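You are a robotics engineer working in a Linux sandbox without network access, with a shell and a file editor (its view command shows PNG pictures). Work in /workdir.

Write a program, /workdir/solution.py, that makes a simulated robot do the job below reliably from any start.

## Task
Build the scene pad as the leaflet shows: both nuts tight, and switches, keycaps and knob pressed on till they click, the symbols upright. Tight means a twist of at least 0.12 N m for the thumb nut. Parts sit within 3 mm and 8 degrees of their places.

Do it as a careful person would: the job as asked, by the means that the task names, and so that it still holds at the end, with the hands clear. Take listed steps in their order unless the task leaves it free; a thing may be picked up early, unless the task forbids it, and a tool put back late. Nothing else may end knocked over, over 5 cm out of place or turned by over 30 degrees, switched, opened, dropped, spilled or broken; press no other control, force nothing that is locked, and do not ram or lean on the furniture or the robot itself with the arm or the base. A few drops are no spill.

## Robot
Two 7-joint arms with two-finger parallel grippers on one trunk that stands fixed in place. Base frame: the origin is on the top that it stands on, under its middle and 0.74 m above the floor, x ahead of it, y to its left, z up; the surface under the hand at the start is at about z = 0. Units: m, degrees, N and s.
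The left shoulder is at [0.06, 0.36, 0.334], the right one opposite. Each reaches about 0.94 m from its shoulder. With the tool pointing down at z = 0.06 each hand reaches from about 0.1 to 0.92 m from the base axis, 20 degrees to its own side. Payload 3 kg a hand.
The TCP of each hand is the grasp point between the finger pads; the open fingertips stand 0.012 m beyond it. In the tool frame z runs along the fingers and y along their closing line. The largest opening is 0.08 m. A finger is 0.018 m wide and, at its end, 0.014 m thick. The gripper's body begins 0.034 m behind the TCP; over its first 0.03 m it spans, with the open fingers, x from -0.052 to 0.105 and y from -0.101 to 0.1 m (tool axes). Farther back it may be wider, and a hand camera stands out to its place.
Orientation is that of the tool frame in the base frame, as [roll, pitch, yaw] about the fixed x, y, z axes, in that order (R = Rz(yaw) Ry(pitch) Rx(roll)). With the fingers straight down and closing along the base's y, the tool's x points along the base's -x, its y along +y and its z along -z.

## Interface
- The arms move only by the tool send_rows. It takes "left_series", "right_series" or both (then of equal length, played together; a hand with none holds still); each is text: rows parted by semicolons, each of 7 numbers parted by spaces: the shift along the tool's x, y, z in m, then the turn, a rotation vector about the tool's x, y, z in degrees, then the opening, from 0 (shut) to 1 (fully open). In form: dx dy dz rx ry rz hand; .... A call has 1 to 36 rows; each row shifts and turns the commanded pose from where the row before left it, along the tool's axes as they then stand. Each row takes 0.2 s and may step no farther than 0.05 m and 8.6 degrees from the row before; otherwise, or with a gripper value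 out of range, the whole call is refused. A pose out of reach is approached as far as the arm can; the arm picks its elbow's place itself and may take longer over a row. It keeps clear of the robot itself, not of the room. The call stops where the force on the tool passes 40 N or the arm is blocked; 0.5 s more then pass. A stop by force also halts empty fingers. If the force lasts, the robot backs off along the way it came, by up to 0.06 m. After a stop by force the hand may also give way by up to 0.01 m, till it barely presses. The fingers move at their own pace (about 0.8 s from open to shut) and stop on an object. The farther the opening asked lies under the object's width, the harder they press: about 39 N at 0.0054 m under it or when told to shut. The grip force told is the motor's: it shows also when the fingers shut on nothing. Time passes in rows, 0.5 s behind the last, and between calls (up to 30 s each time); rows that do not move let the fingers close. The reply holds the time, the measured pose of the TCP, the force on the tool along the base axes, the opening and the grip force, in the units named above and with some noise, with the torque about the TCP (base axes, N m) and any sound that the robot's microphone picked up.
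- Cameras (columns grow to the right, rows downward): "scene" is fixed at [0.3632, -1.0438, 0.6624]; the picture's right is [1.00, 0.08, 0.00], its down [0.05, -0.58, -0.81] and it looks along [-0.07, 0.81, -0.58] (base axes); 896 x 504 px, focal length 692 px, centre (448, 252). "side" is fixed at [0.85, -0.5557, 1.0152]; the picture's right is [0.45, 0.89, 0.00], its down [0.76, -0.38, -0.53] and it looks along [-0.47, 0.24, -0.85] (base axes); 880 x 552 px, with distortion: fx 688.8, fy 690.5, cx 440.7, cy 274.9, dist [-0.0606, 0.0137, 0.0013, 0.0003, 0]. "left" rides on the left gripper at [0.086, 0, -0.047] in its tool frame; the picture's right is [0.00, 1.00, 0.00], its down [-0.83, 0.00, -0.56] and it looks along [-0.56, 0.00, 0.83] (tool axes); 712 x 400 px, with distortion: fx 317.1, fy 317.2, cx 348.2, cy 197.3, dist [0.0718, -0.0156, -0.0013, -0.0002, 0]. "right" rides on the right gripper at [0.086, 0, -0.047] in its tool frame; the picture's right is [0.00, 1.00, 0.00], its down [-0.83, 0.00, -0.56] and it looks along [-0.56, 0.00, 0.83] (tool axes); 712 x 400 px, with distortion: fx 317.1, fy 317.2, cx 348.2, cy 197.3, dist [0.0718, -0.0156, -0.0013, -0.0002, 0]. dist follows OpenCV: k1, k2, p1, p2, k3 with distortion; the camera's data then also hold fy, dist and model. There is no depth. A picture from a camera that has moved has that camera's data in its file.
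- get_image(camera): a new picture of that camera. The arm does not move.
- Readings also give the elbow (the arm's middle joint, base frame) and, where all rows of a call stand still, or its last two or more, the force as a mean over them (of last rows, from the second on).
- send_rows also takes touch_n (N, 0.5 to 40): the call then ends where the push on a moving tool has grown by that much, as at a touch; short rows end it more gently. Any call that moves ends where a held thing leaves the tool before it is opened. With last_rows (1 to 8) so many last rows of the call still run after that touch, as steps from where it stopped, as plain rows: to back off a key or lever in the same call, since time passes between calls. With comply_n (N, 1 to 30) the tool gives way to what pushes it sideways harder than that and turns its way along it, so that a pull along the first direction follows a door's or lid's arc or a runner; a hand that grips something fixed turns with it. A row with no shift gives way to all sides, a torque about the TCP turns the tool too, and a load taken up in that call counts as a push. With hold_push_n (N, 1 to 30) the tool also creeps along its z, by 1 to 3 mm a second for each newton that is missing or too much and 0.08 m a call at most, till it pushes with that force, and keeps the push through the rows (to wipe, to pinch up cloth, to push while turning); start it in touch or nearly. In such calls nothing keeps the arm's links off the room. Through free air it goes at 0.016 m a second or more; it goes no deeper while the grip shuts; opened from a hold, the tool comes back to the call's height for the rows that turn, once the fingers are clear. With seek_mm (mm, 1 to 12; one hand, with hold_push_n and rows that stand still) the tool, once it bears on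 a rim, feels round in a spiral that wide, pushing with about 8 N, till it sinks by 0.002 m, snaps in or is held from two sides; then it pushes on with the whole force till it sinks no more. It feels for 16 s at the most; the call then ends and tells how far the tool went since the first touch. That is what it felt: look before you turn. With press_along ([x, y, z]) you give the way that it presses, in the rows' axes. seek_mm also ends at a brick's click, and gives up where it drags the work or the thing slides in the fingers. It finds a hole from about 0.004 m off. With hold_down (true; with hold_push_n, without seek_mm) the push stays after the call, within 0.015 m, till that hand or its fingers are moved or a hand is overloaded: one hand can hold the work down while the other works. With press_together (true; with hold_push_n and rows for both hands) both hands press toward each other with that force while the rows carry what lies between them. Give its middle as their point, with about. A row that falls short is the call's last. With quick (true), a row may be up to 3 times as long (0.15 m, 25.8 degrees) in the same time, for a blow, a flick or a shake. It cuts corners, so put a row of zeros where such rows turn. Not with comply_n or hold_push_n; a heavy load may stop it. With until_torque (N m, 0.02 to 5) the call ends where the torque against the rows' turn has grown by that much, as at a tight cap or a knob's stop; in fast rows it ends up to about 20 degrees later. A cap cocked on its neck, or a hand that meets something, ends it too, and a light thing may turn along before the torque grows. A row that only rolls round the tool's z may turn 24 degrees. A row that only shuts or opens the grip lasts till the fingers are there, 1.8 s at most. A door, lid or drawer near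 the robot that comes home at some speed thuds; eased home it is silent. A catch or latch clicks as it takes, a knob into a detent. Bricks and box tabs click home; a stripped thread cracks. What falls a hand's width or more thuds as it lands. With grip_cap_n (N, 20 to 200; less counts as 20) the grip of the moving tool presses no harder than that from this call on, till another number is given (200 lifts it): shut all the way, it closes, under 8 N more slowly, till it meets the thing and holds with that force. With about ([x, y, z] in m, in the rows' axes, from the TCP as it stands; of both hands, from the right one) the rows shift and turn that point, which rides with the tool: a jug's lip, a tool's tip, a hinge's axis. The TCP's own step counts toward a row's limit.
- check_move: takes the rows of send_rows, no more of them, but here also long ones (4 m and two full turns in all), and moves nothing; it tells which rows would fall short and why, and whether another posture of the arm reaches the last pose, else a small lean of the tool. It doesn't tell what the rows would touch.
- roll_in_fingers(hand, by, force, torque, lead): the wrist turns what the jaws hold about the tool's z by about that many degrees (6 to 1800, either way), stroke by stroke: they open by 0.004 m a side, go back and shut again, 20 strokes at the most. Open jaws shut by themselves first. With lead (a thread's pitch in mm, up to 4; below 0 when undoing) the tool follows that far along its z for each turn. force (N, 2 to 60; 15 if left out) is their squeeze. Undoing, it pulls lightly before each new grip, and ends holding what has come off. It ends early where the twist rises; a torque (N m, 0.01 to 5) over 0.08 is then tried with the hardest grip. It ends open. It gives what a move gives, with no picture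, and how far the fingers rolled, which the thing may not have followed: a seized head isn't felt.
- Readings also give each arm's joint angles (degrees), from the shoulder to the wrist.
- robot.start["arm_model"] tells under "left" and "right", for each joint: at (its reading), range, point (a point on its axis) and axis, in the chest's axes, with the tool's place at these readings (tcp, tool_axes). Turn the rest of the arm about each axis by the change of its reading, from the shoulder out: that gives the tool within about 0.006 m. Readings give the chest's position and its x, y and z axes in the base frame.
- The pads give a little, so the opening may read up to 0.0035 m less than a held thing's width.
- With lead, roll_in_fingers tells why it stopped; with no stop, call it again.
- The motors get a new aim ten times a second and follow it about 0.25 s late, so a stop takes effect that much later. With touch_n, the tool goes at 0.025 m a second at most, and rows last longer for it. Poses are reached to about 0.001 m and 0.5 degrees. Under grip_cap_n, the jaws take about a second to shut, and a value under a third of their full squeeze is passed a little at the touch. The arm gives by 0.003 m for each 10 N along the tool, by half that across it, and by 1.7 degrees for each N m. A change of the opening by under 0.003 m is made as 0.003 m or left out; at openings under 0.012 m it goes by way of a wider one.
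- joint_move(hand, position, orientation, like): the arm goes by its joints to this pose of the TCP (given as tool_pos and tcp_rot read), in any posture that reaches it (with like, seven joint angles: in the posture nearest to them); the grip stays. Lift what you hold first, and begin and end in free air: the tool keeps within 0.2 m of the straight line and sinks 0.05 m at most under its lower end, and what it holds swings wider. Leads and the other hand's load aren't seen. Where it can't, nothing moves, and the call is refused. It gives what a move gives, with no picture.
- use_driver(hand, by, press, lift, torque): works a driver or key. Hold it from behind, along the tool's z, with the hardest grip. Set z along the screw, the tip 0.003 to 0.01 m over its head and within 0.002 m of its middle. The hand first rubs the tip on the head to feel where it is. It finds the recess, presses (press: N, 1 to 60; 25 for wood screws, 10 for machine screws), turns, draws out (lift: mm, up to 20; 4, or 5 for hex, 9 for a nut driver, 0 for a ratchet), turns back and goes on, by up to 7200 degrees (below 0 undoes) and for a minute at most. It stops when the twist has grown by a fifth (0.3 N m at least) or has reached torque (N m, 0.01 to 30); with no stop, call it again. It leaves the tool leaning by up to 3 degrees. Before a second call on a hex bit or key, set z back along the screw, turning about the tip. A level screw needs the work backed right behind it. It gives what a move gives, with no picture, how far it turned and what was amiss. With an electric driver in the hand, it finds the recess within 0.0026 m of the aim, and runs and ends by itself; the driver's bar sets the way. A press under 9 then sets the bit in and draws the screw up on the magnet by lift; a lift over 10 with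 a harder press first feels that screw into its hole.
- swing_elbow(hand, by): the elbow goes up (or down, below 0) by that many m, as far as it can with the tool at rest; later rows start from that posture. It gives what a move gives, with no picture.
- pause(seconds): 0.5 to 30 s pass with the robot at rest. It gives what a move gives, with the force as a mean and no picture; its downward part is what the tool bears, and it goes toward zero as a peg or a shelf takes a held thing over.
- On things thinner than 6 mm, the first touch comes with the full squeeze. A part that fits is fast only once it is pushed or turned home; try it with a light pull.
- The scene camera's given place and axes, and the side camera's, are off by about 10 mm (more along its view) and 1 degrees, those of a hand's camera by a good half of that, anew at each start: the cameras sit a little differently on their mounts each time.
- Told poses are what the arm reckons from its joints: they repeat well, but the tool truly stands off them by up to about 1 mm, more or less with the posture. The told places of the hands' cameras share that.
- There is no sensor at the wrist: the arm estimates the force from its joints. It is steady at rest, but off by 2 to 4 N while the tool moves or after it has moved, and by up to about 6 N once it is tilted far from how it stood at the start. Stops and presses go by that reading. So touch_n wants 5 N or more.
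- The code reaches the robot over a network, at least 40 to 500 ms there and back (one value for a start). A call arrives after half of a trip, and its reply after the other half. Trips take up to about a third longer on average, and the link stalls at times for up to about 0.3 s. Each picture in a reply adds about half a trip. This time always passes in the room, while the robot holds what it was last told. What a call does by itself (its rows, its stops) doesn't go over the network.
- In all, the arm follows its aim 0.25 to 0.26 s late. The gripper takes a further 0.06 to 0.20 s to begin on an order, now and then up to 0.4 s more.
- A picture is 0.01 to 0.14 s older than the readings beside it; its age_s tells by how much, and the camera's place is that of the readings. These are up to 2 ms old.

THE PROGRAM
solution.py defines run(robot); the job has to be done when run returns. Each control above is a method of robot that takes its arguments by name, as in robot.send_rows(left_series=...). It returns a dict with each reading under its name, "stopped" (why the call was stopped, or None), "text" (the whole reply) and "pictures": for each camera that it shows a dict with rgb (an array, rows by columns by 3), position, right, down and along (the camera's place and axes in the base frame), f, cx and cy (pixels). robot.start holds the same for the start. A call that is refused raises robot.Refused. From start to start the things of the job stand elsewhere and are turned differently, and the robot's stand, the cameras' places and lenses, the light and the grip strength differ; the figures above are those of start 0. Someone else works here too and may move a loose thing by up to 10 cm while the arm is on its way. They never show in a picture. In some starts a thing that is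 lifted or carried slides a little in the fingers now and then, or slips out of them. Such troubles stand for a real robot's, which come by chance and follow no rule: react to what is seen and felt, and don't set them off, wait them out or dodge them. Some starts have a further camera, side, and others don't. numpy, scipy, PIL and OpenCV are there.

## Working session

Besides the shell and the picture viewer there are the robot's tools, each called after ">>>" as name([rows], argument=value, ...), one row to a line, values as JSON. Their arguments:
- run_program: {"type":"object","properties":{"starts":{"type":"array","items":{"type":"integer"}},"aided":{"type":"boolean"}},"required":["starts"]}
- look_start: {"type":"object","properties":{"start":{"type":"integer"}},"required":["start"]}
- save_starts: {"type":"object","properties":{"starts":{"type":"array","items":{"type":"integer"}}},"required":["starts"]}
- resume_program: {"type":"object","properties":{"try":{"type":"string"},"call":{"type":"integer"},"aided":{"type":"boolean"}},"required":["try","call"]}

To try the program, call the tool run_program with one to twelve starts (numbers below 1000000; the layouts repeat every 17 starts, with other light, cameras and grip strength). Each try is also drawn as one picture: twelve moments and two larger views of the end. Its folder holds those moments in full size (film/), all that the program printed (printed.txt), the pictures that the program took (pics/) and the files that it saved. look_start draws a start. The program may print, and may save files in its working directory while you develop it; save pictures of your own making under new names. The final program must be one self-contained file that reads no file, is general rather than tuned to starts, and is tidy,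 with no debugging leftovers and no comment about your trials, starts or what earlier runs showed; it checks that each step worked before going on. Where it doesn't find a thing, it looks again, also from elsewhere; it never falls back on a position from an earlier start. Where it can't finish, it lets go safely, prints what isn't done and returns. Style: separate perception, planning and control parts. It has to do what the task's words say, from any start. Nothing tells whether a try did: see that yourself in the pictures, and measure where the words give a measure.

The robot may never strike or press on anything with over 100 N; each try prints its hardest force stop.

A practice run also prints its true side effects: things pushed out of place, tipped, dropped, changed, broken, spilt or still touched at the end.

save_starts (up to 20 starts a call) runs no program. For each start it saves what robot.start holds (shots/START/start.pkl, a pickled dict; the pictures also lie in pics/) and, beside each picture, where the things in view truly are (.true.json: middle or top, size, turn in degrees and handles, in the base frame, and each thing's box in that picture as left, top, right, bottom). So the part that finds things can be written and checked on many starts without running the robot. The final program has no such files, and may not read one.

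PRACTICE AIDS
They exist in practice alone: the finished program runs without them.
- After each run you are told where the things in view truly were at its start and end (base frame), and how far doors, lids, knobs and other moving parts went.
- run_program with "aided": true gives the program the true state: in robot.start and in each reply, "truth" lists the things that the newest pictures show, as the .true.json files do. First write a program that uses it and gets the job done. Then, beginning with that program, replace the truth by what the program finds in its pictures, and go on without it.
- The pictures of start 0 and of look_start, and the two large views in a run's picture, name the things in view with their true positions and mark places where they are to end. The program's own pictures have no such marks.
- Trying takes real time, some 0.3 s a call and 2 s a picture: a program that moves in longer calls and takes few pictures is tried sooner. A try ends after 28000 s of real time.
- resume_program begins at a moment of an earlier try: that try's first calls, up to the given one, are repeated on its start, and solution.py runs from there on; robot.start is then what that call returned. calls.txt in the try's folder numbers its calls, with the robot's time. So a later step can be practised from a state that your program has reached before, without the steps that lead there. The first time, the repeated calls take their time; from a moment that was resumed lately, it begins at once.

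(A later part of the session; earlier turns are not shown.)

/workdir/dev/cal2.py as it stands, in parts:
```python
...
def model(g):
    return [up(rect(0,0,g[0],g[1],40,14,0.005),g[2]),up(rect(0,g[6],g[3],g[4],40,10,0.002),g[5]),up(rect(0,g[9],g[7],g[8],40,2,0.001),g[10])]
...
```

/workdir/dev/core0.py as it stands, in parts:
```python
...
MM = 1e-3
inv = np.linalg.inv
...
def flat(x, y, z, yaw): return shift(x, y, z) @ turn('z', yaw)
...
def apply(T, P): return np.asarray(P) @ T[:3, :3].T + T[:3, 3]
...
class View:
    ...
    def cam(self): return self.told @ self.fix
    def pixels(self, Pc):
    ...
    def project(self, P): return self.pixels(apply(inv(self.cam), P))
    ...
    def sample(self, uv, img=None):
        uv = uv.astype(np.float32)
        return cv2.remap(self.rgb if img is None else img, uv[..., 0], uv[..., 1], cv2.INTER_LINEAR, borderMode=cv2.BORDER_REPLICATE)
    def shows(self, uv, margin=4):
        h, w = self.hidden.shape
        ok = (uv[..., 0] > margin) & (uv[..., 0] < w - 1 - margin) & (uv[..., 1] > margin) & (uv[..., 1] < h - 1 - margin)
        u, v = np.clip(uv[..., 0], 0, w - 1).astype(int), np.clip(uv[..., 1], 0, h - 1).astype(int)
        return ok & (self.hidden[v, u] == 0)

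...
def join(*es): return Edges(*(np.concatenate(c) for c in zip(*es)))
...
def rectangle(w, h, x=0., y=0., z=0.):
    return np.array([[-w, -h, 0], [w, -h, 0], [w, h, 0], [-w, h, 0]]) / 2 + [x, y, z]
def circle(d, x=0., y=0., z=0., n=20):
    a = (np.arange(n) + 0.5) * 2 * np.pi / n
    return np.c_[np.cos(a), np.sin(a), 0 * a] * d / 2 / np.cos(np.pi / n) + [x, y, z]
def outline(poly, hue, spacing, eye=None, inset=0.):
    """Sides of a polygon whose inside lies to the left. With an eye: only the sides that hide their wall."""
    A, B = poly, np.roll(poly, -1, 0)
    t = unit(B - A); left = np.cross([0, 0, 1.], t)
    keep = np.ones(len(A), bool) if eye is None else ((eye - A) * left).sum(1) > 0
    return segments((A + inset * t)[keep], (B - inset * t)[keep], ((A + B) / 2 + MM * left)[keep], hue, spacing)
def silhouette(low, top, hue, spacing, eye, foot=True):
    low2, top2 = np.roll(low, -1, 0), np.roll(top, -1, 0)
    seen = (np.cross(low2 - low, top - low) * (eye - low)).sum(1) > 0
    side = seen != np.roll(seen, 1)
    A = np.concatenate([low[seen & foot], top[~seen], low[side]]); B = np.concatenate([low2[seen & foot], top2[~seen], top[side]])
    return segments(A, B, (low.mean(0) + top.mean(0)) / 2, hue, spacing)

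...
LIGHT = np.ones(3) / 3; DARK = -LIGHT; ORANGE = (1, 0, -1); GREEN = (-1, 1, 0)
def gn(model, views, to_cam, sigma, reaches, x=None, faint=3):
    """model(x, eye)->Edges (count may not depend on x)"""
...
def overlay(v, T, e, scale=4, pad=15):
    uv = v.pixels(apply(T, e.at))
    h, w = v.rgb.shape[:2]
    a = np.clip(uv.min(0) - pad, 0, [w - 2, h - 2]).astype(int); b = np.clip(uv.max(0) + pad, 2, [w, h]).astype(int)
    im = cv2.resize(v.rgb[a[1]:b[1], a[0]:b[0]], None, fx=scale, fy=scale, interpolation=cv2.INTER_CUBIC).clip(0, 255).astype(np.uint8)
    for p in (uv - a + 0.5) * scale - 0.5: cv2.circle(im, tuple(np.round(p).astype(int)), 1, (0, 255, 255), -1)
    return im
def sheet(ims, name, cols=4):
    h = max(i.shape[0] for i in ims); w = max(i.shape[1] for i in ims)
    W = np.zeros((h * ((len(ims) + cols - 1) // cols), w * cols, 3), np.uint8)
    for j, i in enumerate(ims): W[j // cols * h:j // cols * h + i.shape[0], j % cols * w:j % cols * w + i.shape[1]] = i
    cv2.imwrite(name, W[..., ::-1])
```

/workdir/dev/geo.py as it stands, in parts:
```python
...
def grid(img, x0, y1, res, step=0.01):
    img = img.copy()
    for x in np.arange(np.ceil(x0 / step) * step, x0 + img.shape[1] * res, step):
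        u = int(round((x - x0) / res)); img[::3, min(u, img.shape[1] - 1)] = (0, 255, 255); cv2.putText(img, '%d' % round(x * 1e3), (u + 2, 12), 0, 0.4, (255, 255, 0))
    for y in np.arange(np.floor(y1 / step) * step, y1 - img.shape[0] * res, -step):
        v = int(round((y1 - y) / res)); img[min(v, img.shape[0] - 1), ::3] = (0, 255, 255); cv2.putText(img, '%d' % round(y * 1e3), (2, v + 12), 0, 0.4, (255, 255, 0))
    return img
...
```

View /workdir/tmp/a.png

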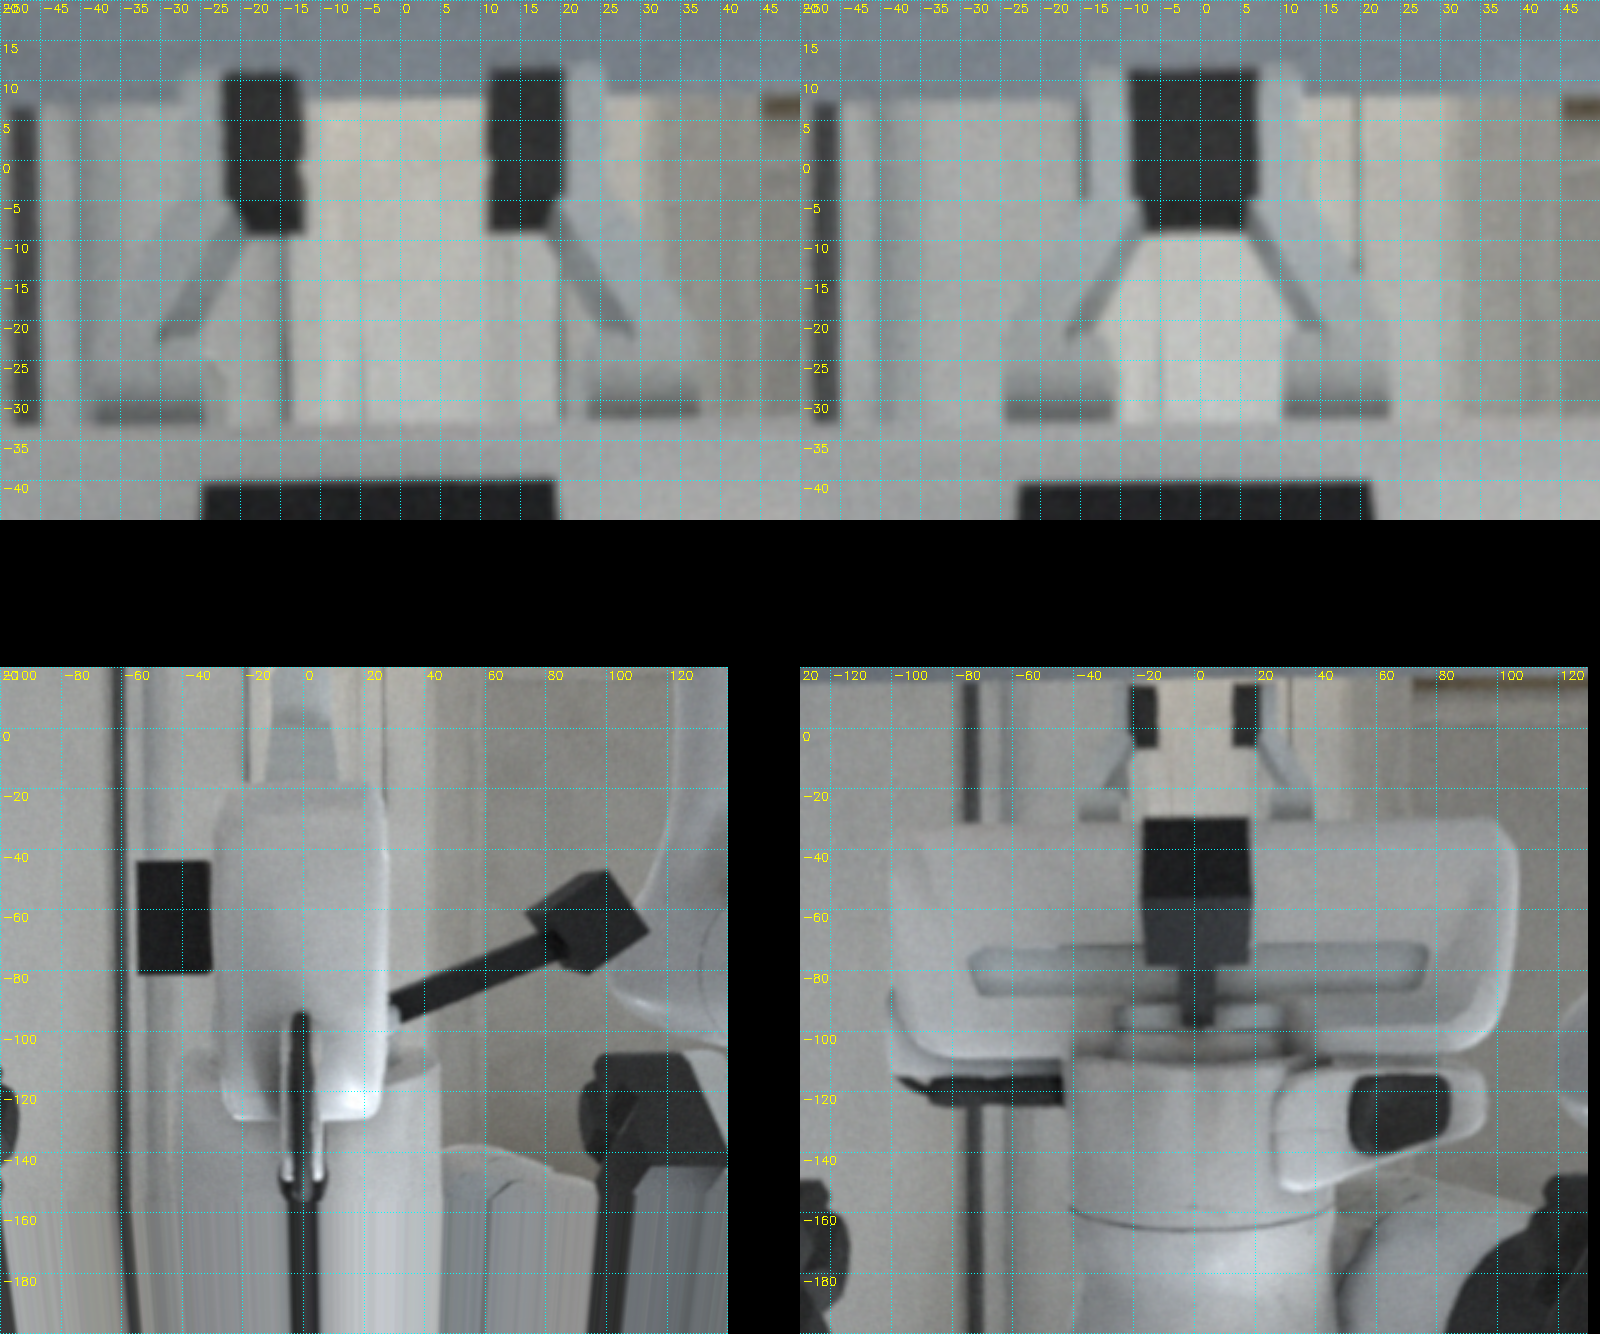

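View /workdir/tmp/b.png

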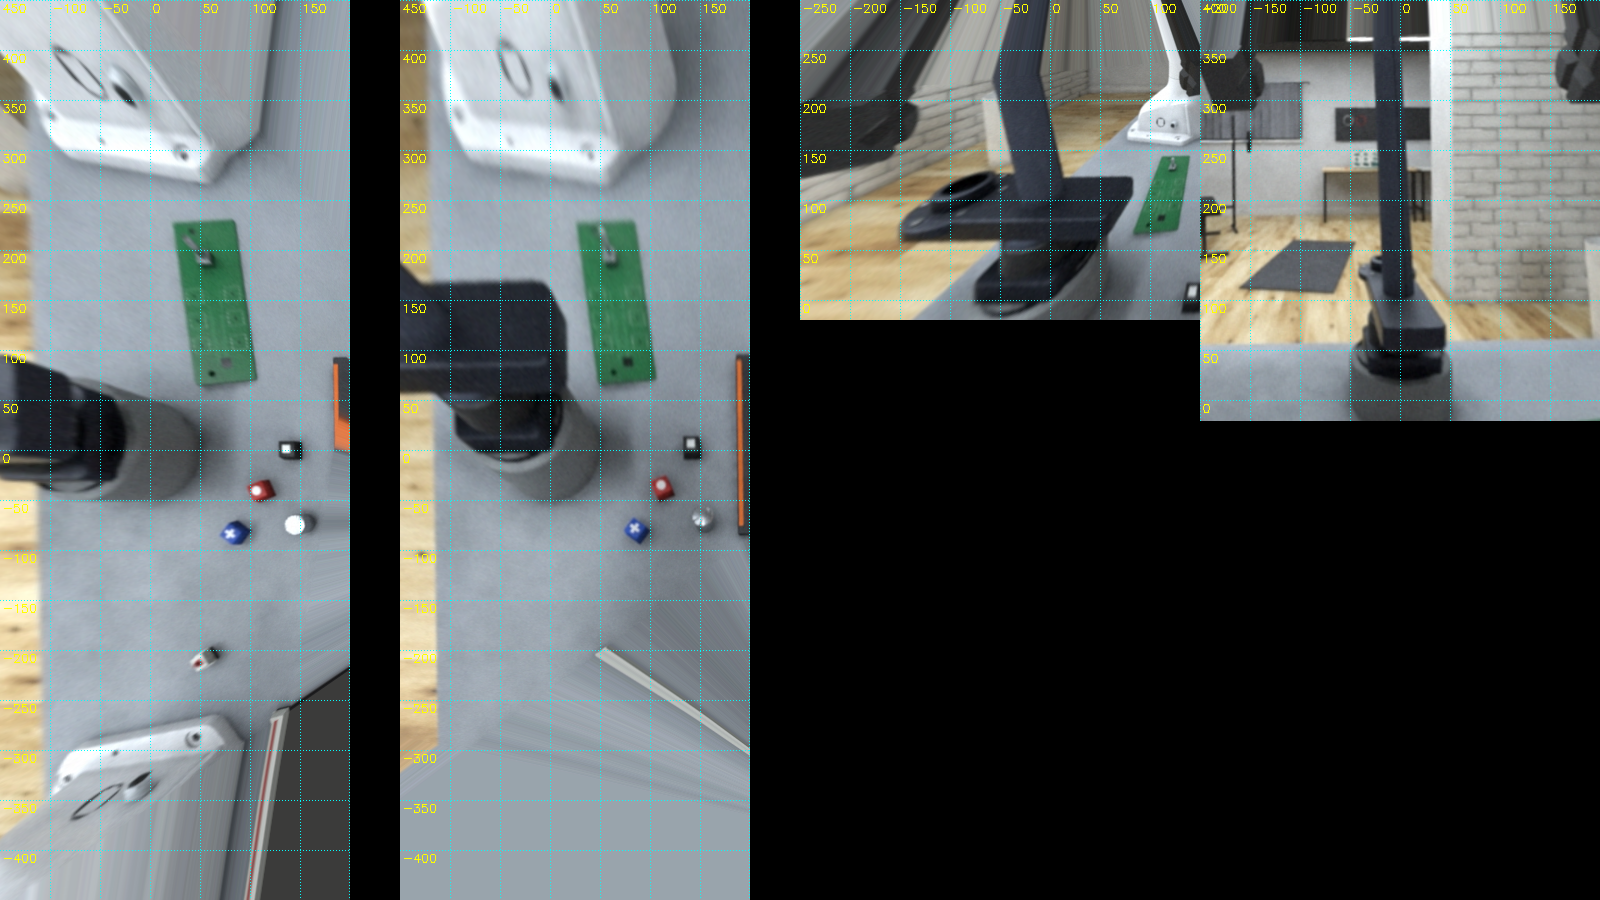

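```bash
cd /workdir/dev; cat > cal4.py <<'EOF'
from core0 import *
log=pickle.load(open('../runs/006_start9/log.pkl','rb'))
fix=pickle.load(open('cal9.pkl','rb'))
V=[View(l['pic'],fix[l['hand']]) for l in log]
ims=[]
def run(name,model,G,sig,idx,T,reaches=[4,3,2,1.5,1.5]):
    vs=[V[i] for i in idx]; G=np.array(G)*MM
    tc=lambda v,x:inv(v.cam)@T@flat(x[0],x[1],x[2],x[3])
    x,m,n=gn(lambda x,eye:model(G,eye),vs,tc,[1e-3,1e-3,1e-3,2],[4,3,2])
    x,m,n=gn(lambda x,eye:model(G+x[4:],eye),vs,tc,[1e-3,1e-3,1e-3,2]+[s*MM+1e-7 for s in sig],reaches[2:],np.r_[x,G*0])
    print(name,np.round(x[:3]*1e3,2),round(x[3],1),np.round((G+x[4:])*1e3,2),round(m,3),n)
    for v in vs[:4]:
        ims.append(overlay(v,tc(v,x),model(G+x[4:],inv(tc(v,x))[:3,3]),4,8))
YEL=(0.5,0.5,-1); RED=(1,-0.5,-0.5); BLUE=(-1,0,1)
def nut(g,eye): return join(silhouette(circle(g[0]),circle(g[0],z=g[1]),YEL,3*MM,eye),outline(circle(g[2],z=g[1],n=12),DARK,3*MM))
run('nut',nut,[18,11,5.5],[1,1,1],range(29,33),flat(0.256,-0.164,0,0))
def cap(hue,sym):
    def f(g,eye): return join(silhouette(rectangle(g[0],g[0]),rectangle(g[1],g[1],z=g[2]),hue,1.3*MM,eye),*sym(g))
    return f
run('pause',cap(YEL,lambda g:[outline(rectangle(g[3],g[4],x=s*g[5],z=g[6]),DARK,1.3*MM,inset=.5*MM) for s in (1,-1)]),[18,15,9.6,2.7,8.5,2.4,10],[1,1,1,1,1,1,0],range(33,37),flat(0.268,-0.24,0,-145))
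def sw(g,eye):
    top=rectangle(g[0],g[0],z=g[1]); fl=rectangle(g[2],g[2],z=g[3])
    return join(outline(top,LIGHT,1.3*MM,inset=MM),outline(rectangle(g[4],g[4],z=g[5])[::-1],-np.array(RED),1.3*MM,eye,inset=MM*.6),outline(fl[::-1],DARK,1.3*MM,eye,inset=MM*1.5),outline(rectangle(g[6],g[6])[::-1],LIGHT,1.3*MM,eye,inset=MM*1.5))
run('switch',sw,[13.5,11,15.6,4.8,7,11.1,13.8],[1,1,1,1,1,1,1],range(37,41),flat(0.371,-0.14,0,27))
run('stop',cap(DARK,lambda g:[outline(rectangle(g[3],g[3],z=g[4]),LIGHT,1.3*MM,inset=.5*MM)]),[18,15,9.6,8,10],[1,1,1,1,0],[19,20],flat(0.143,-0.001,0,0))
run('record',cap(RED,lambda g:[outline(circle(g[3],z=g[4],n=16),(0,.5,.5),3*MM)]),[18,15,9.6,9,10],[1,1,1,1,0],[21,22],flat(0.114,-0.041,0,-157))
sheet(ims,'../tmp/a.png',6)
from geo import grid
def rect(v,T,x0,x1,y0,y1,res,step):
    X,Y=np.meshgrid(np.arange(x0,x1,res),np.arange(y1,y0,-res))
    return grid(v.sample(v.project(apply(T,np.stack([X,Y,0*X],-1)))).astype(np.uint8),x0,y1,res,step)
log4=pickle.load(open('../runs/004_start4/log.pkl','rb')); D,_=pickle.load(open('cal4.pkl','rb'))
W=[View(l['pic'],D) for l in log4]
def best(vs,p):
    c=[(np.linalg.norm(v.cam[:3,3]-p)/ (v.cam[2,3]/np.linalg.norm(v.cam[:3,3]-p)),i) for i,v in enumerate(vs) if v.shows(v.project(np.array([p])),30)[0] and apply(inv(v.cam),p)[2]>0 and v.project(np.array([p]))[0,1]<290]
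    return vs[min(c)[1]]
o=[]
for vs,p,yaw in [(V,(0.399,-0.204),-105),(V,(0.087,-0.082),142),(V,(0.251,-0.401),71),(V,(0.268,-0.24),-145),(W,(0.377,-0.475),-75),(W,(0.157,-0.202),-101),(W,(0.293,-0.53),35),(W,(0.395,-0.167),-96)]:
    o.append(rect(best(vs,np.array([*p,0.01])),flat(*p,0.01,yaw),-0.014,0.014,-0.014,0.014,0.00007,0.002))
sheet(o,'../tmp/b.png',4)
EOF
time python3 cal4.py
```

```text
nut [ 0.2  -0.83 -0.06] 0.4 [17.3  10.77  5.55] 0.277 131
pause [-0.17  0.6   0.74] 0.3 [17.8  15.39  9.34  2.47  8.55  2.3  10.  ] 0.233 376
switch [ 0.35 -0.99  1.41] 0.5 [12.78 10.24 15.61  3.9   6.63 10.5  13.84] 0.266 237
stop [ 0.9  -0.62  0.34] 0.7 [17.34 14.97  9.35  7.65 10.  ] 0.16 168
record [ 0.27 -0.13 -0.3 ] -0.2 [17.31 15.03  9.38  8.77 10.  ] 0.173 160Traceback (most recent call last):
  File "/workdir/dev/cal4.py", line 39, in <module>
    o.append(rect(best(vs,np.array([*p,0.01])),flat(*p,0.01,yaw),-0.014,0.014,-0.014,0.014,0.00007,0.002))
                  ~~~~^^^^^^^^^^^^^^^^^^^^^^^^
  File "/workdir/dev/cal4.py", line 36, in best
    return vs[min(c)[1]]
              ~~~^^^
ValueError: min() iterable argument is empty

real	0m1.390s
user	0m1.133s
sys	0m0.450s
```

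View /workdir/tmp/a.png

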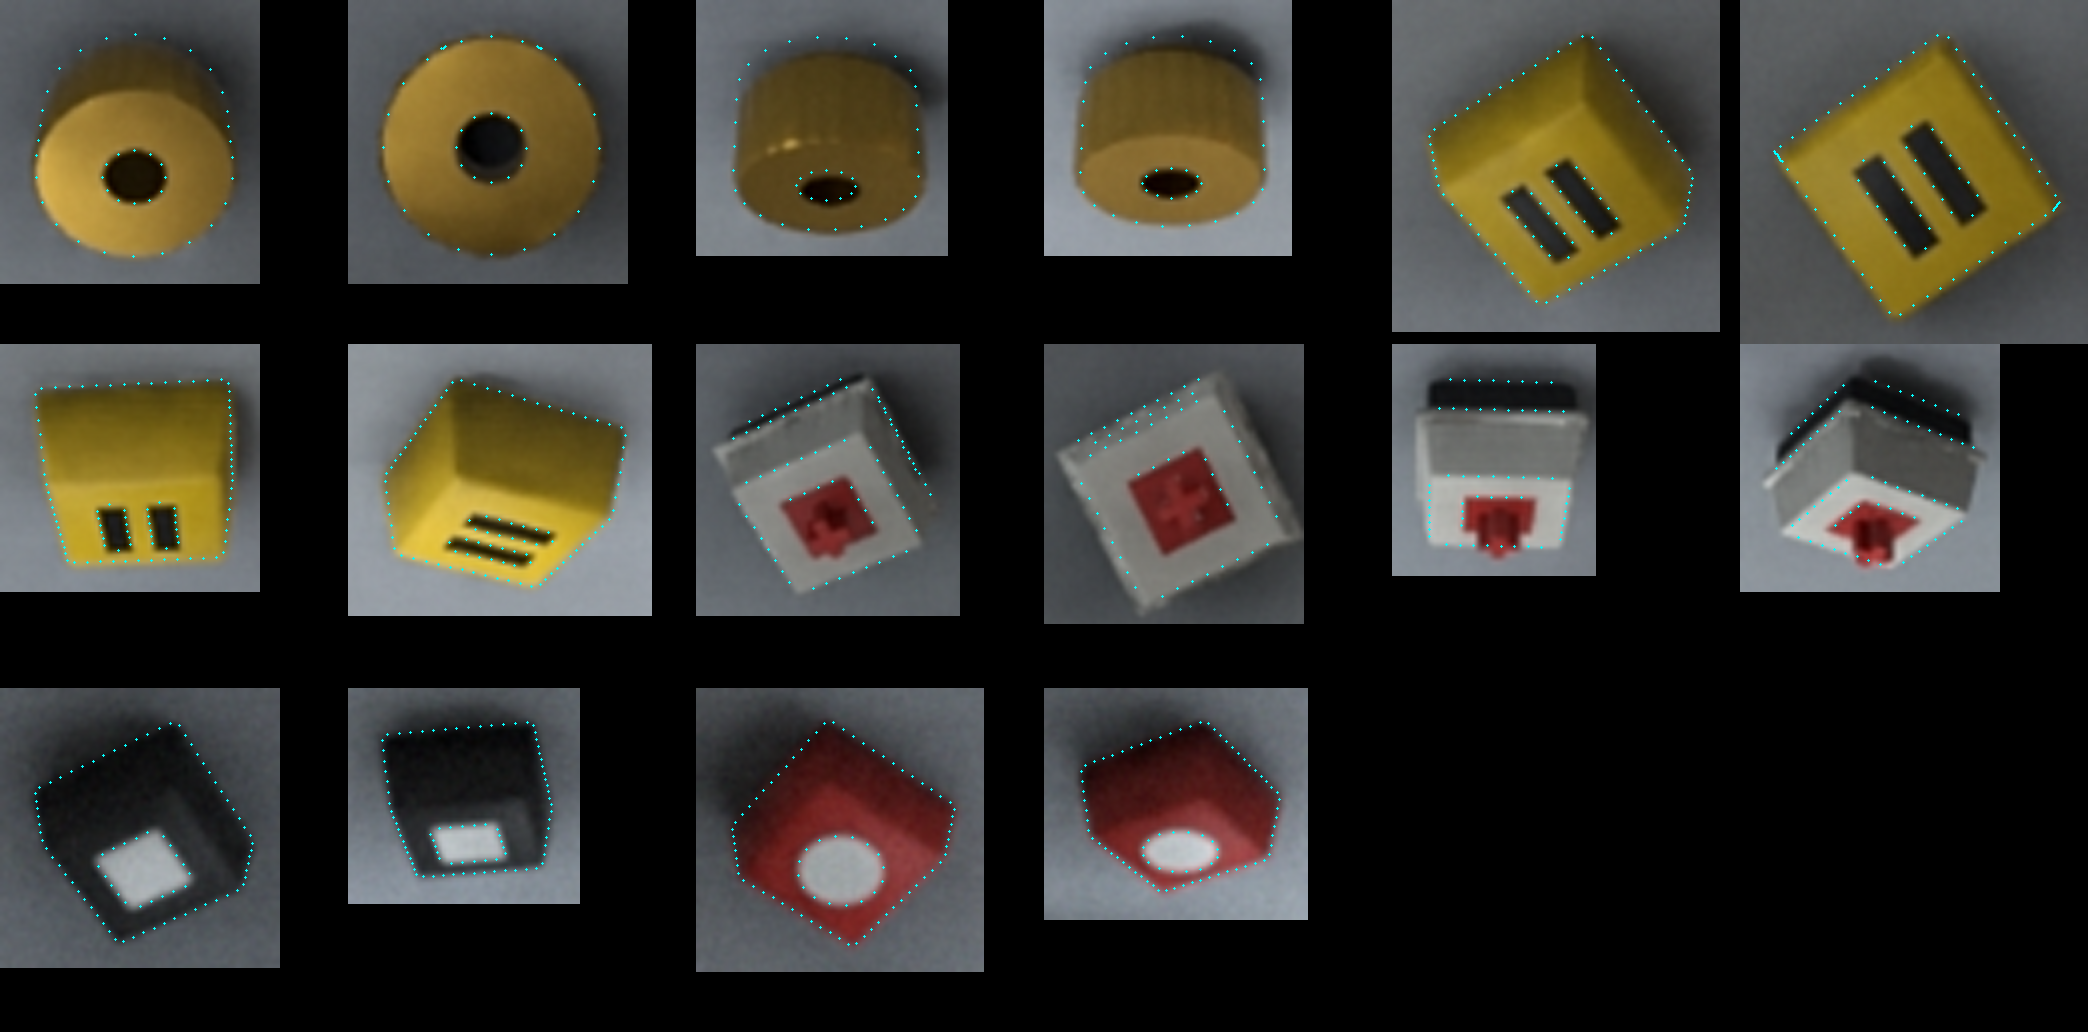

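View /workdir/tmp/b.png

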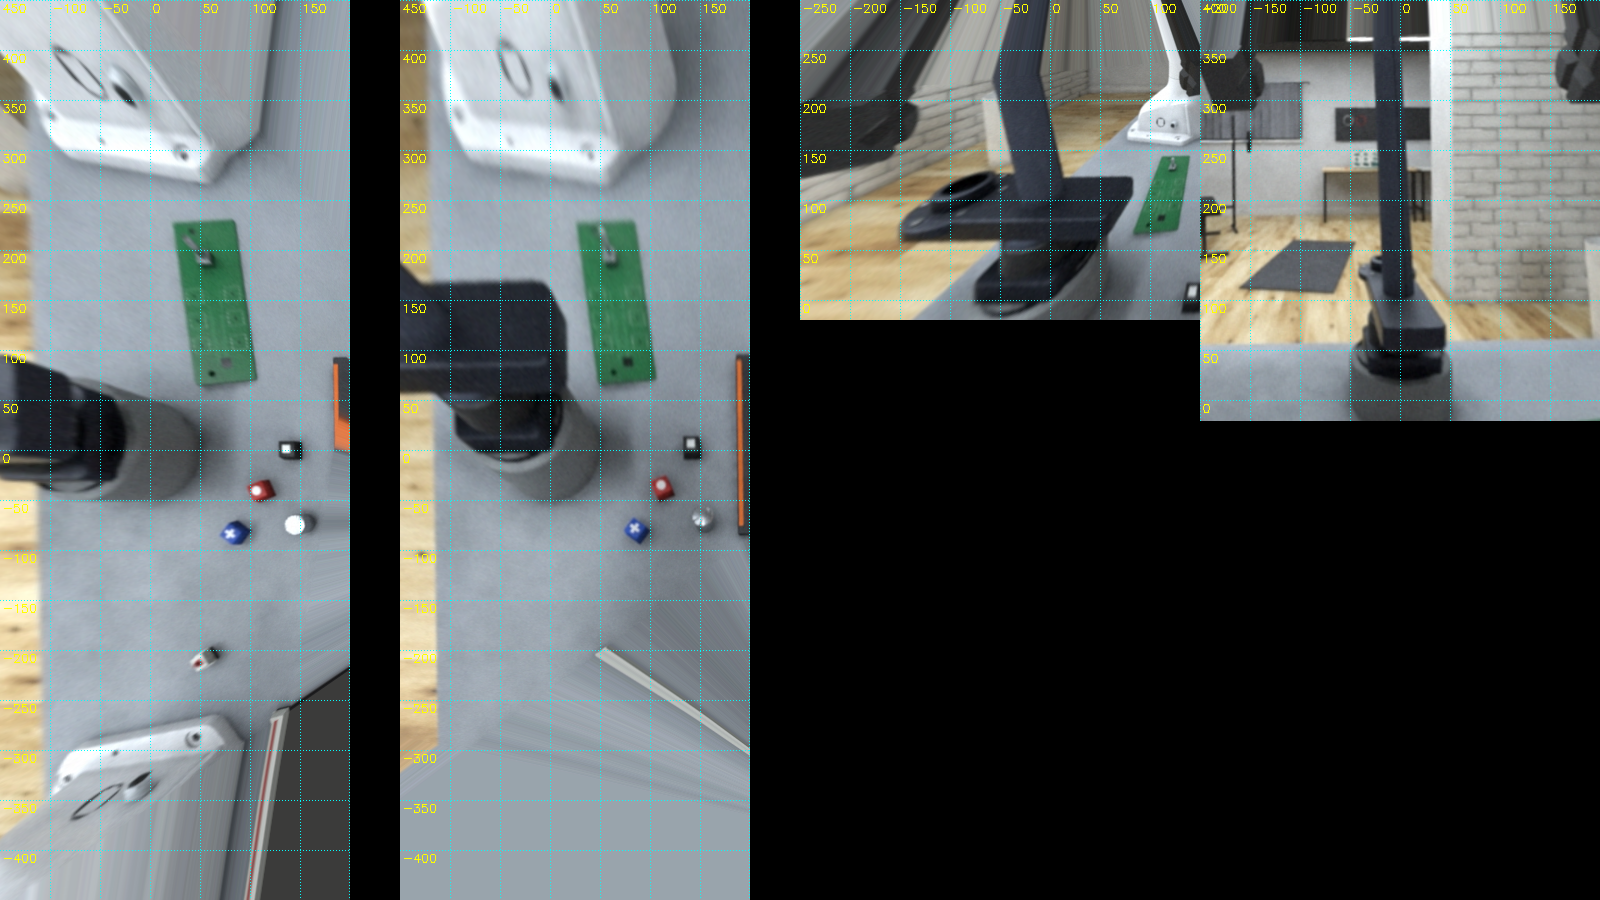

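```bash
cd /workdir/dev; python3 - <<'EOF'
s=open('cal4.py').read()
s=s.replace("silhouette(circle(g[0]),circle(g[0],z=g[1])","silhouette(circle(g[0],z=g[3]),circle(g[0],z=g[1])").replace("[18,11,5.5],[1,1,1]","[17.6,11,5.5,2.5],[1,0,1,1]")
s=s.replace("return vs[min(c)[1]]","return vs[min(c)[1]] if c else vs[0]")
open('cal4.py','w').write(s)
EOF
python3 cal4.py
```

```text
nut [ 0.19 -0.83 -0.3 ] 0.2 [17.3  11.    5.54  2.15] 0.282 145
pause [-0.17  0.6   0.74] 0.3 [17.8  15.39  9.34  2.47  8.55  2.3  10.  ] 0.233 376
switch [ 0.35 -0.99  1.41] 0.5 [12.78 10.24 15.61  3.9   6.63 10.5  13.84] 0.266 237
stop [ 0.9  -0.62  0.34] 0.7 [17.34 14.97  9.35  7.65 10.  ] 0.16 168
record [ 0.27 -0.13 -0.3 ] -0.2 [17.31 15.03  9.38  8.77 10.  ] 0.173 160
```

View /workdir/tmp/b.png

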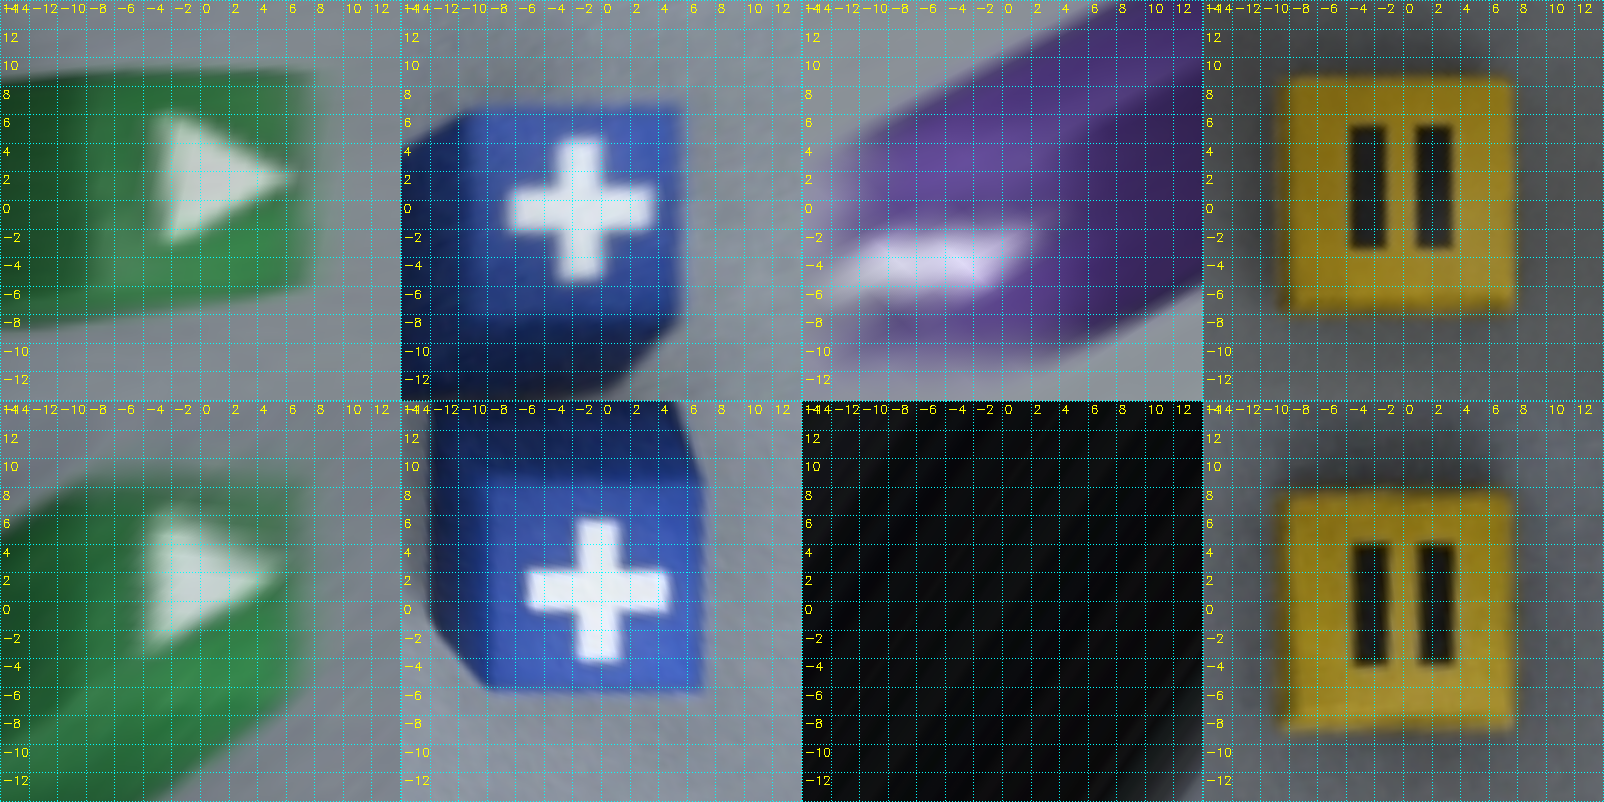

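```bash
mkdir -p /workdir/src && cd /workdir/src && cat > a_head.py <<'EOF'
"""Builds the scene pad with two arms, guided by the hand cameras.

The file has five parts: the product and rigid motions, perception, planning, control, and the job.
Lengths are in m and angles in degrees; poses are 4x4 matrices in the base frame unless named otherwise.
"""
import itertools
from collections import namedtuple
from dataclasses import dataclass, field
from functools import cached_property, partial

import cv2
import numpy as np
from numpy.linalg import inv, norm
from scipy.ndimage import gaussian_filter1d
from scipy.spatial.distance import cdist
from scipy.spatial.transform import Rotation

MM = 1e-3
SIDES = ("left", "right")

# ======================================================================================================
# The product. Pad frame: origin on the table under the base's middle, x to the right and y to the back
# as the leaflet's view from above shows it (the orange stripe is at the front).
# ======================================================================================================

DECK_Z = 14 * MM
BOARD_THICK = 1.6 * MM
PLATE_THICK = 5 * MM
PLATE_Z = DECK_Z + BOARD_THICK + PLATE_THICK
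SHEET = (160 * MM, 58 * MM)                                 # length and width of both board and plate
STUDS = [(-70 * MM, 12 * MM), (70 * MM, 12 * MM)]
STUD_TOP = 34 * MM
SHAFT = (38 * MM, 0.0)
SHAFT_TOP = 37 * MM
KEYS = {
    "record": (-42 * MM, 17.5 * MM), "play": (-18 * MM, 17.5 * MM), "pause": (6 * MM, 17.5 * MM),
    "stop": (-42 * MM, -17.5 * MM), "plus": (-18 * MM, -17.5 * MM), "minus": (6 * MM, -17.5 * MM),
}
SWITCH_Z = PLATE_Z - 5 * MM                                 # underside of a switch that is home
LEAFLET_WIDTH, LEAFLET_HEIGHT, LEAFLET_LEAN, LEAFLET_DEPTH = 0.42, 0.265, 0.134, 0.193


# ======================================================================================================
# Rigid motions
# ======================================================================================================

def frame(position=(0.0, 0.0, 0.0), rotation=np.eye(3)):
    pose = np.eye(4)
    pose[:3, :3], pose[:3, 3] = rotation, position
    return pose


def shift(x=0.0, y=0.0, z=0.0):
    return frame((x, y, z))


def turn(axis, degrees):
    """Rotation about "x", "y" or "z"; an array of angles gives an array of poses."""
    angle = np.radians(degrees)
    i, j = {"x": (1, 2), "y": (2, 0), "z": (0, 1)}[axis]
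    pose = np.tile(np.eye(4), np.shape(angle) + (1, 1))
    pose[..., i, i] = pose[..., j, j] = np.cos(angle)
    pose[..., j, i], pose[..., i, j] = np.sin(angle), -np.sin(angle)
    return pose


def level(x, y, z=0.0, yaw=0.0):
    return shift(x, y, z) @ turn("z", yaw)


def twist(step):
    """The pose of a shift and a rotation vector, as six numbers."""
    return frame(step[:3], cv2.Rodrigues(np.radians(np.asarray(step[3:6], float)))[0])


def untwist(pose):
    return np.r_[pose[:3, 3], Rotation.from_matrix(pose[:3, :3]).as_rotvec(degrees=True)]


def blend(a, b, share):
    return a @ twist(share * untwist(inv(a) @ b))


def apply(pose, points):
    return np.asarray(points) @ pose[:3, :3].T + pose[:3, 3]


def place_of(pose):
    return pose[:3, 3]


def yaw_of(pose):
    return np.degrees(np.arctan2(pose[1, 0], pose[0, 0]))


def tilt_of(pose):
    return np.degrees(np.arccos(min(1.0, abs(pose[2, 2]))))


def apart(a, b):
    """Level distance between two poses."""
    return norm(a[:2, 3] - b[:2, 3])


def raised(pose, height):
    return shift(z=height) @ pose


def wrap(degrees, period=360):
    return (degrees + period / 2) % period - period / 2


def unit(vectors):
    return vectors / (norm(vectors, axis=-1, keepdims=True) + 1e-12)


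DOWN = turn("y", 180)                                       # fingers down, the camera looking along +x
FINGERTIP = 12.4 * MM                                       # how far the fingers reach beyond the TCP
FULL_OPENING = 0.08
EOF
cat > d_kin.py <<'EOF'


# ======================================================================================================
# Planning: the arms' kinematics and the room around them
# ======================================================================================================

def beads(start, end, radius, count):
    return [(*point, radius) for point in np.linspace(start, end, count)]


SHOULDER = np.array([0.06, -0.36, 0.334])                   # of the right arm; the left is its mirror image
UPPER_ARM, FOREARM = np.array([0.0825, 0, 0.316]), np.array([-0.0825, 0, 0.384])
WRIST_OFFSET, WRIST_TO_TCP = 0.088, 0.207
MIRROR = np.diag([1.0, -1, 1, 1])

# Balls (x, y, z, radius) that fill each link, in the frame of the joint that moves it.
LINK_BALLS = [np.array(balls) for balls in (
    beads((0, 0, -0.19), (0, 0, -0.13), 0.056, 3) + beads((0, -0.02, -0.09), (0, -0.07, 0), 0.057, 3),
    beads((0, 0, 0), (0, 0.07, 0), 0.057, 3) + beads((0, 0.03, 0.07), (0, 0, 0.18), 0.057, 3),
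    beads((0, 0, 0.22), (0.0825, 0.055, 0.316), 0.056, 4),
    beads((0, 0, 0), (0, -0.055, 0), 0.055, 2) + beads((-0.04, -0.03, 0.05), (-0.0825, 0, 0.11), 0.056, 2),
    beads((0, 0, -0.24), (0, 0.015, -0.19), 0.055, 2) + beads((0, 0.055, -0.15), (0, 0.09, -0.06), 0.032, 4)
    + [(0, 0.08, 0, 0.05), (0, 0.045, 0, 0.05)],
    [(0, 0, 0, 0.048), (-0.044, 0, -0.005, 0.045)] + beads((-0.088, 0, -0.035), (-0.088, 0, 0.03), 0.046, 3),
)]
HAND_BALLS = np.array(
    beads((0, -0.08, -0.055), (0, 0.08, -0.055), 0.025, 7) + beads((0, -0.075, -0.08), (0, 0.075, -0.08), 0.028, 6)
    + beads((0, -0.075, -0.125), (0, 0.075, -0.125), 0.022, 2) + beads((0, 0, -0.115), (0, 0, -0.15), 0.045, 2)
    + beads((-0.036, 0, -0.055), (-0.036, 0, -0.07), 0.02, 2) + [(0.06, 0, -0.08, 0.012), (0.092, 0, -0.062, 0.022)]
    + beads((0, -0.025, -0.022), (0, 0.025, -0.022), 0.014, 3) + beads((0, -0.018, 0), (0, 0.018, 0), 0.012, 3))
FOOT_BALLS = np.array(
    beads((0, 0, 0.02), (0, 0, 0.1), 0.066, 3) + beads((-0.05, 0, 0.05), (-0.09, 0, 0.045), 0.07, 2)
    + beads((0, -0.075, 0), (-0.135, -0.05, 0), 0.02, 6) + beads((0, 0.075, 0), (-0.135, 0.05, 0), 0.02, 6)
) + [*SHOULDER[:2], 0, 0]
MAST_BALLS = np.array(
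    beads((0, 0, 0.005), (0, 0, 0.04), 0.052, 2) + beads((0.04, 0, 0.085), (-0.11, 0, 0.085), 0.032, 6)
    + beads((-0.005, 0, 0.11), (-0.17, 0, 0.85), 0.027, 22))


class Chain:
    """Forward and closed-form inverse kinematics of one arm, for many postures at once."""

    def __init__(self, side, ranges):
        self.mirror = MIRROR if side == "left" else np.eye(4)
        self.low, self.high = np.array(ranges, float).T
        self.foot = FOOT_BALLS * np.diag(self.mirror)
        self.radii = np.concatenate([balls[:, 3] for balls in LINK_BALLS + [HAND_BALLS]])
        self.link = np.concatenate([[k] * len(balls) for k, balls in enumerate(LINK_BALLS + [HAND_BALLS])])

    def _links(self, q):
        steps = (frame(SHOULDER) @ turn("z", q[..., 0]), turn("y", q[..., 1]), turn("z", q[..., 2]),
                 frame(UPPER_ARM) @ turn("y", q[..., 3]), frame(FOREARM) @ turn("z", q[..., 4]),
                 turn("y", q[..., 5]), shift(-WRIST_OFFSET, 0, WRIST_TO_TCP) @ turn("z", q[..., 6]))
        return list(itertools.accumulate(steps, np.matmul))

    def tool(self, q):
        return self.mirror @ self._links(np.asarray(q, float))[-1] @ self.mirror

    def balls(self, q):
        """Middles of the links' balls: postures x balls x 3."""
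        links = self._links(np.atleast_2d(q))
        middles = [balls[:, :3] @ link[:, :3, :3].transpose(0, 2, 1) + link[:, None, :3, 3]
                   for link, balls in zip(links, LINK_BALLS + [HAND_BALLS])]
        return np.concatenate(middles, 1) * np.diag(self.mirror)[:3]

    def slack(self, q):
        """Degrees to the nearest end of any joint's range."""
        return np.minimum(q - self.low, self.high - q).min(-1)

    def postures(self, pose, step=4.0):
        """All postures that reach the pose, sampled along the last joint."""
        q7 = np.tile(np.arange(self.low[6], self.high[6], step), 4)
        wrist_way, shoulder_way = np.repeat([[1, 1, -1, -1], [1, -1, 1, -1]], len(q7) // 4, axis=1)
        wrist = self.mirror @ pose @ self.mirror @ turn("z", -q7) @ shift(WRIST_OFFSET, 0, -WRIST_TO_TCP)
        back = np.einsum("nji,nj->ni", wrist[:, :3, :3], SHOULDER - wrist[:, :3, 3])
        upper, fore = norm(UPPER_ARM), norm(FOREARM)
        with np.errstate(invalid="ignore"):
            bend = np.arccos(((back ** 2).sum(1) - upper ** 2 - fore ** 2) / (2 * upper * fore))
            q4 = np.degrees(bend + np.arccos(UPPER_ARM @ FOREARM / (upper * fore)))
            wanted = -FOREARM - turn("y", -q4)[:, :3, :3] @ UPPER_ARM
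            swing = np.arccos(wanted[:, 2] / np.hypot(back[:, 0], back[:, 2]))
        q6 = np.degrees(wrist_way * swing - np.arctan2(back[:, 0], back[:, 2]))
        seen = np.einsum("nij,nj->ni", turn("y", q6)[:, :3, :3], back)
        q5 = np.degrees(np.arctan2(0, wanted[:, 0]) - np.arctan2(seen[:, 1], seen[:, 0]))
        r = wrist @ turn("y", -q6) @ turn("z", -q5) @ turn("y", -q4)
        q1 = np.degrees(np.arctan2(shoulder_way * r[:, 1, 2], shoulder_way * r[:, 0, 2]))
        q2 = np.degrees(shoulder_way * np.arccos(np.clip(r[:, 2, 2], -1, 1)))
        q3 = np.degrees(np.arctan2(shoulder_way * r[:, 2, 1], -shoulder_way * r[:, 2, 0]))
        q = np.c_[wrap(q1), q2, wrap(q3), q4, wrap(q5), wrap(q6 - 90) + 90, q7]
        return q[self.slack(q) > 0]

    def follow(self, q, pose):
        """The posture that small joint steps reach from q when the tool is led to the pose."""
        q = np.array(q, float)
        for _ in range(25):
            tools = self.tool(q + np.r_[np.zeros((1, 7)), 0.01 * np.eye(7)])
            misses = inv(tools) @ pose
            misses = np.c_[misses[:, :3, 3] / 0.004, Rotation.from_matrix(misses[:, :3, :3]).as_rotvec(degrees=True)]
            if norm(misses[0]) < 0.02:
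                return q
            slope = (misses[0] - misses[1:]).T / 0.01
            step = slope.T @ np.linalg.solve(slope @ slope.T + 1e-3 * np.eye(6), misses[0])
            q += step * min(1.0, 8 / np.abs(step).max())
        return None
EOF
cd /workdir/dev; cat > t_kin.py <<'EOF'
exec(open('../src/a_head.py').read()+open('../src/d_kin.py').read())
import pickle,time
import core0
log=pickle.load(open('../runs/006_start9/log.pkl','rb'))
d=pickle.load(open('../shots/0/start.pkl','rb'))
C={s:Chain(s,d['arm_model'][s]['range']) for s in SIDES}
for l in log[::6]:
    for s in SIDES:
        q=np.array(l['r'][s+'_joint angles']); T=frame(l['r'][s+'_tool_pos'],Rotation.from_euler('xyz',l['r'][s+'_tcp_rot'],degrees=True).as_matrix())
        t=time.time(); Q=C[s].postures(T); t=time.time()-t
        err=max(norm(untwist(inv(T)@x)) for x in C[s].tool(Q))
        print(s,np.round(untwist(inv(T)@C[s].tool(q))*[1e3,1e3,1e3,1,1,1],1),len(Q),round(np.abs(Q-q).max(1).min(),1),'%.1e'%err,round(t*1e3,1), np.round(C[s].follow(q,raised(T,0.03))-q,1))
ims=[]
for st,cam in [(0,'side'),(12,'scene'),(5,'scene'),(1,'side')]:
    d=pickle.load(open(f'../shots/{st}/start.pkl','rb')); v=core0.View(d['pictures'][cam]); im=d['pictures'][cam]['rgb'].copy()
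    B=[MAST_BALLS]
    for s in SIDES: B+=[np.c_[C[s].balls(np.array(d[s+'_joint angles']))[0],C[s].radii],C[s].foot]
    m=np.zeros(im.shape[:2],np.uint8)
    for b in np.concatenate(B):
        pc=apply(inv(v.cam),b[:3])
        if pc[2]>0.1: cv2.circle(m,tuple(np.round(v.pixels(pc)).astype(int)),int(b[3]/pc[2]*v.K[0,0]),1,-1)
    cv2.drawContours(im,cv2.findContours(m,cv2.RETR_LIST,1)[0],-1,(255,0,0),1)
    ims.append(im)
core0.sheet(ims,'../tmp/a.png',2)
EOF
python3 t_kin.py
```

```text
left [-0.3 -0.4 -0.5 -0.  -0.   0.1] 53 2.8 5.4e-14 0.9 [ 0.1 -1.3  0.5 -3.6  0.5  4.9 -0.1]
right [ 0.7 -0.   0.2 -0.   0.  -0.1] 46 4.5 1.4e-13 0.7 [ -1.4 -12.9   7.5   0.1  29.3   5.8 -20.8]
left [ 0.4 -0.1  0.4 -0.   0.1  0.1] 45 2.8 5.6e-14 0.5 [-0.  -4.5 -0.1 -1.7 -0.   6.1 -0. ]
right [-0.3 -0.4 -0.1  0.   0.  -0.1] 71 11.9 6.0e-14 0.5 [-0.7 -3.3 -0.7 -1.4 -4.   3.1  5. ]
left [ 0.2  0.2 -0.2 -0.1 -0.1 -0.1] 47 2.9 5.0e-14 0.5 [ 0.1 -4.4 -0.2 -1.7  0.   6.2 -0.1]
right [-0.4 -0.4 -0.2  0.   0.  -0.1] 71 12.0 5.2e-14 0.5 [-0.7 -3.3 -0.7 -1.4 -4.   3.1  5. ]
left [ 0.3  0.2  0.3 -0.1  0.1 -0. ] 52 1.5 4.6e-14 0.6 [ 0.  -1.9 -0.1 -3.4  0.   5.2 -0. ]
right [-0.3  0.1  0.1 -0.  -0.  -0. ] 63 3.4 3.6e-13 0.5 [ 13.4  -2.5 -15.1   1.3  -4.8   4.6   4.2]
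left [-0.3 -0.1  0.2  0.1 -0.  -0. ] 52 0.8 5.0e-13 0.5 [  1.4 -16.5   6.8  -0.1  38.6   6.8 -27.3]
right [-0.1 -0.4 -0.3  0.1  0.   0. ] 50 0.6 5.4e-14 0.4 [ 0.3  1.2  3.2 -3.   2.7  4.3 -0.5]
left [-0.2 -0.2  0.2 -0.   0.   0. ] 31 2.9 4.8e-14 0.5 [ 0.2 -3.3 -0.2  0.9 -0.2  2.4 -0.2]
right [-0.3  0.1 -0.1 -0.   0.  -0.1] 50 0.6 5.4e-14 0.5 [ 0.3  1.2  3.2 -3.   2.6  4.3 -0.4]
left [ 0.2  0.3  0.1  0.  -0.  -0. ] 46 3.0 6.6e-14 0.5 [-2.7 -2.5  3.8  1.5  2.1  2.4 -0.6]
right [-0.3 -0.2 -0.3  0.1 -0.1  0. ] 50 0.6 4.3e-14 0.4 [ 0.3  1.2  3.1 -3.1  2.8  4.4 -0.5]
```

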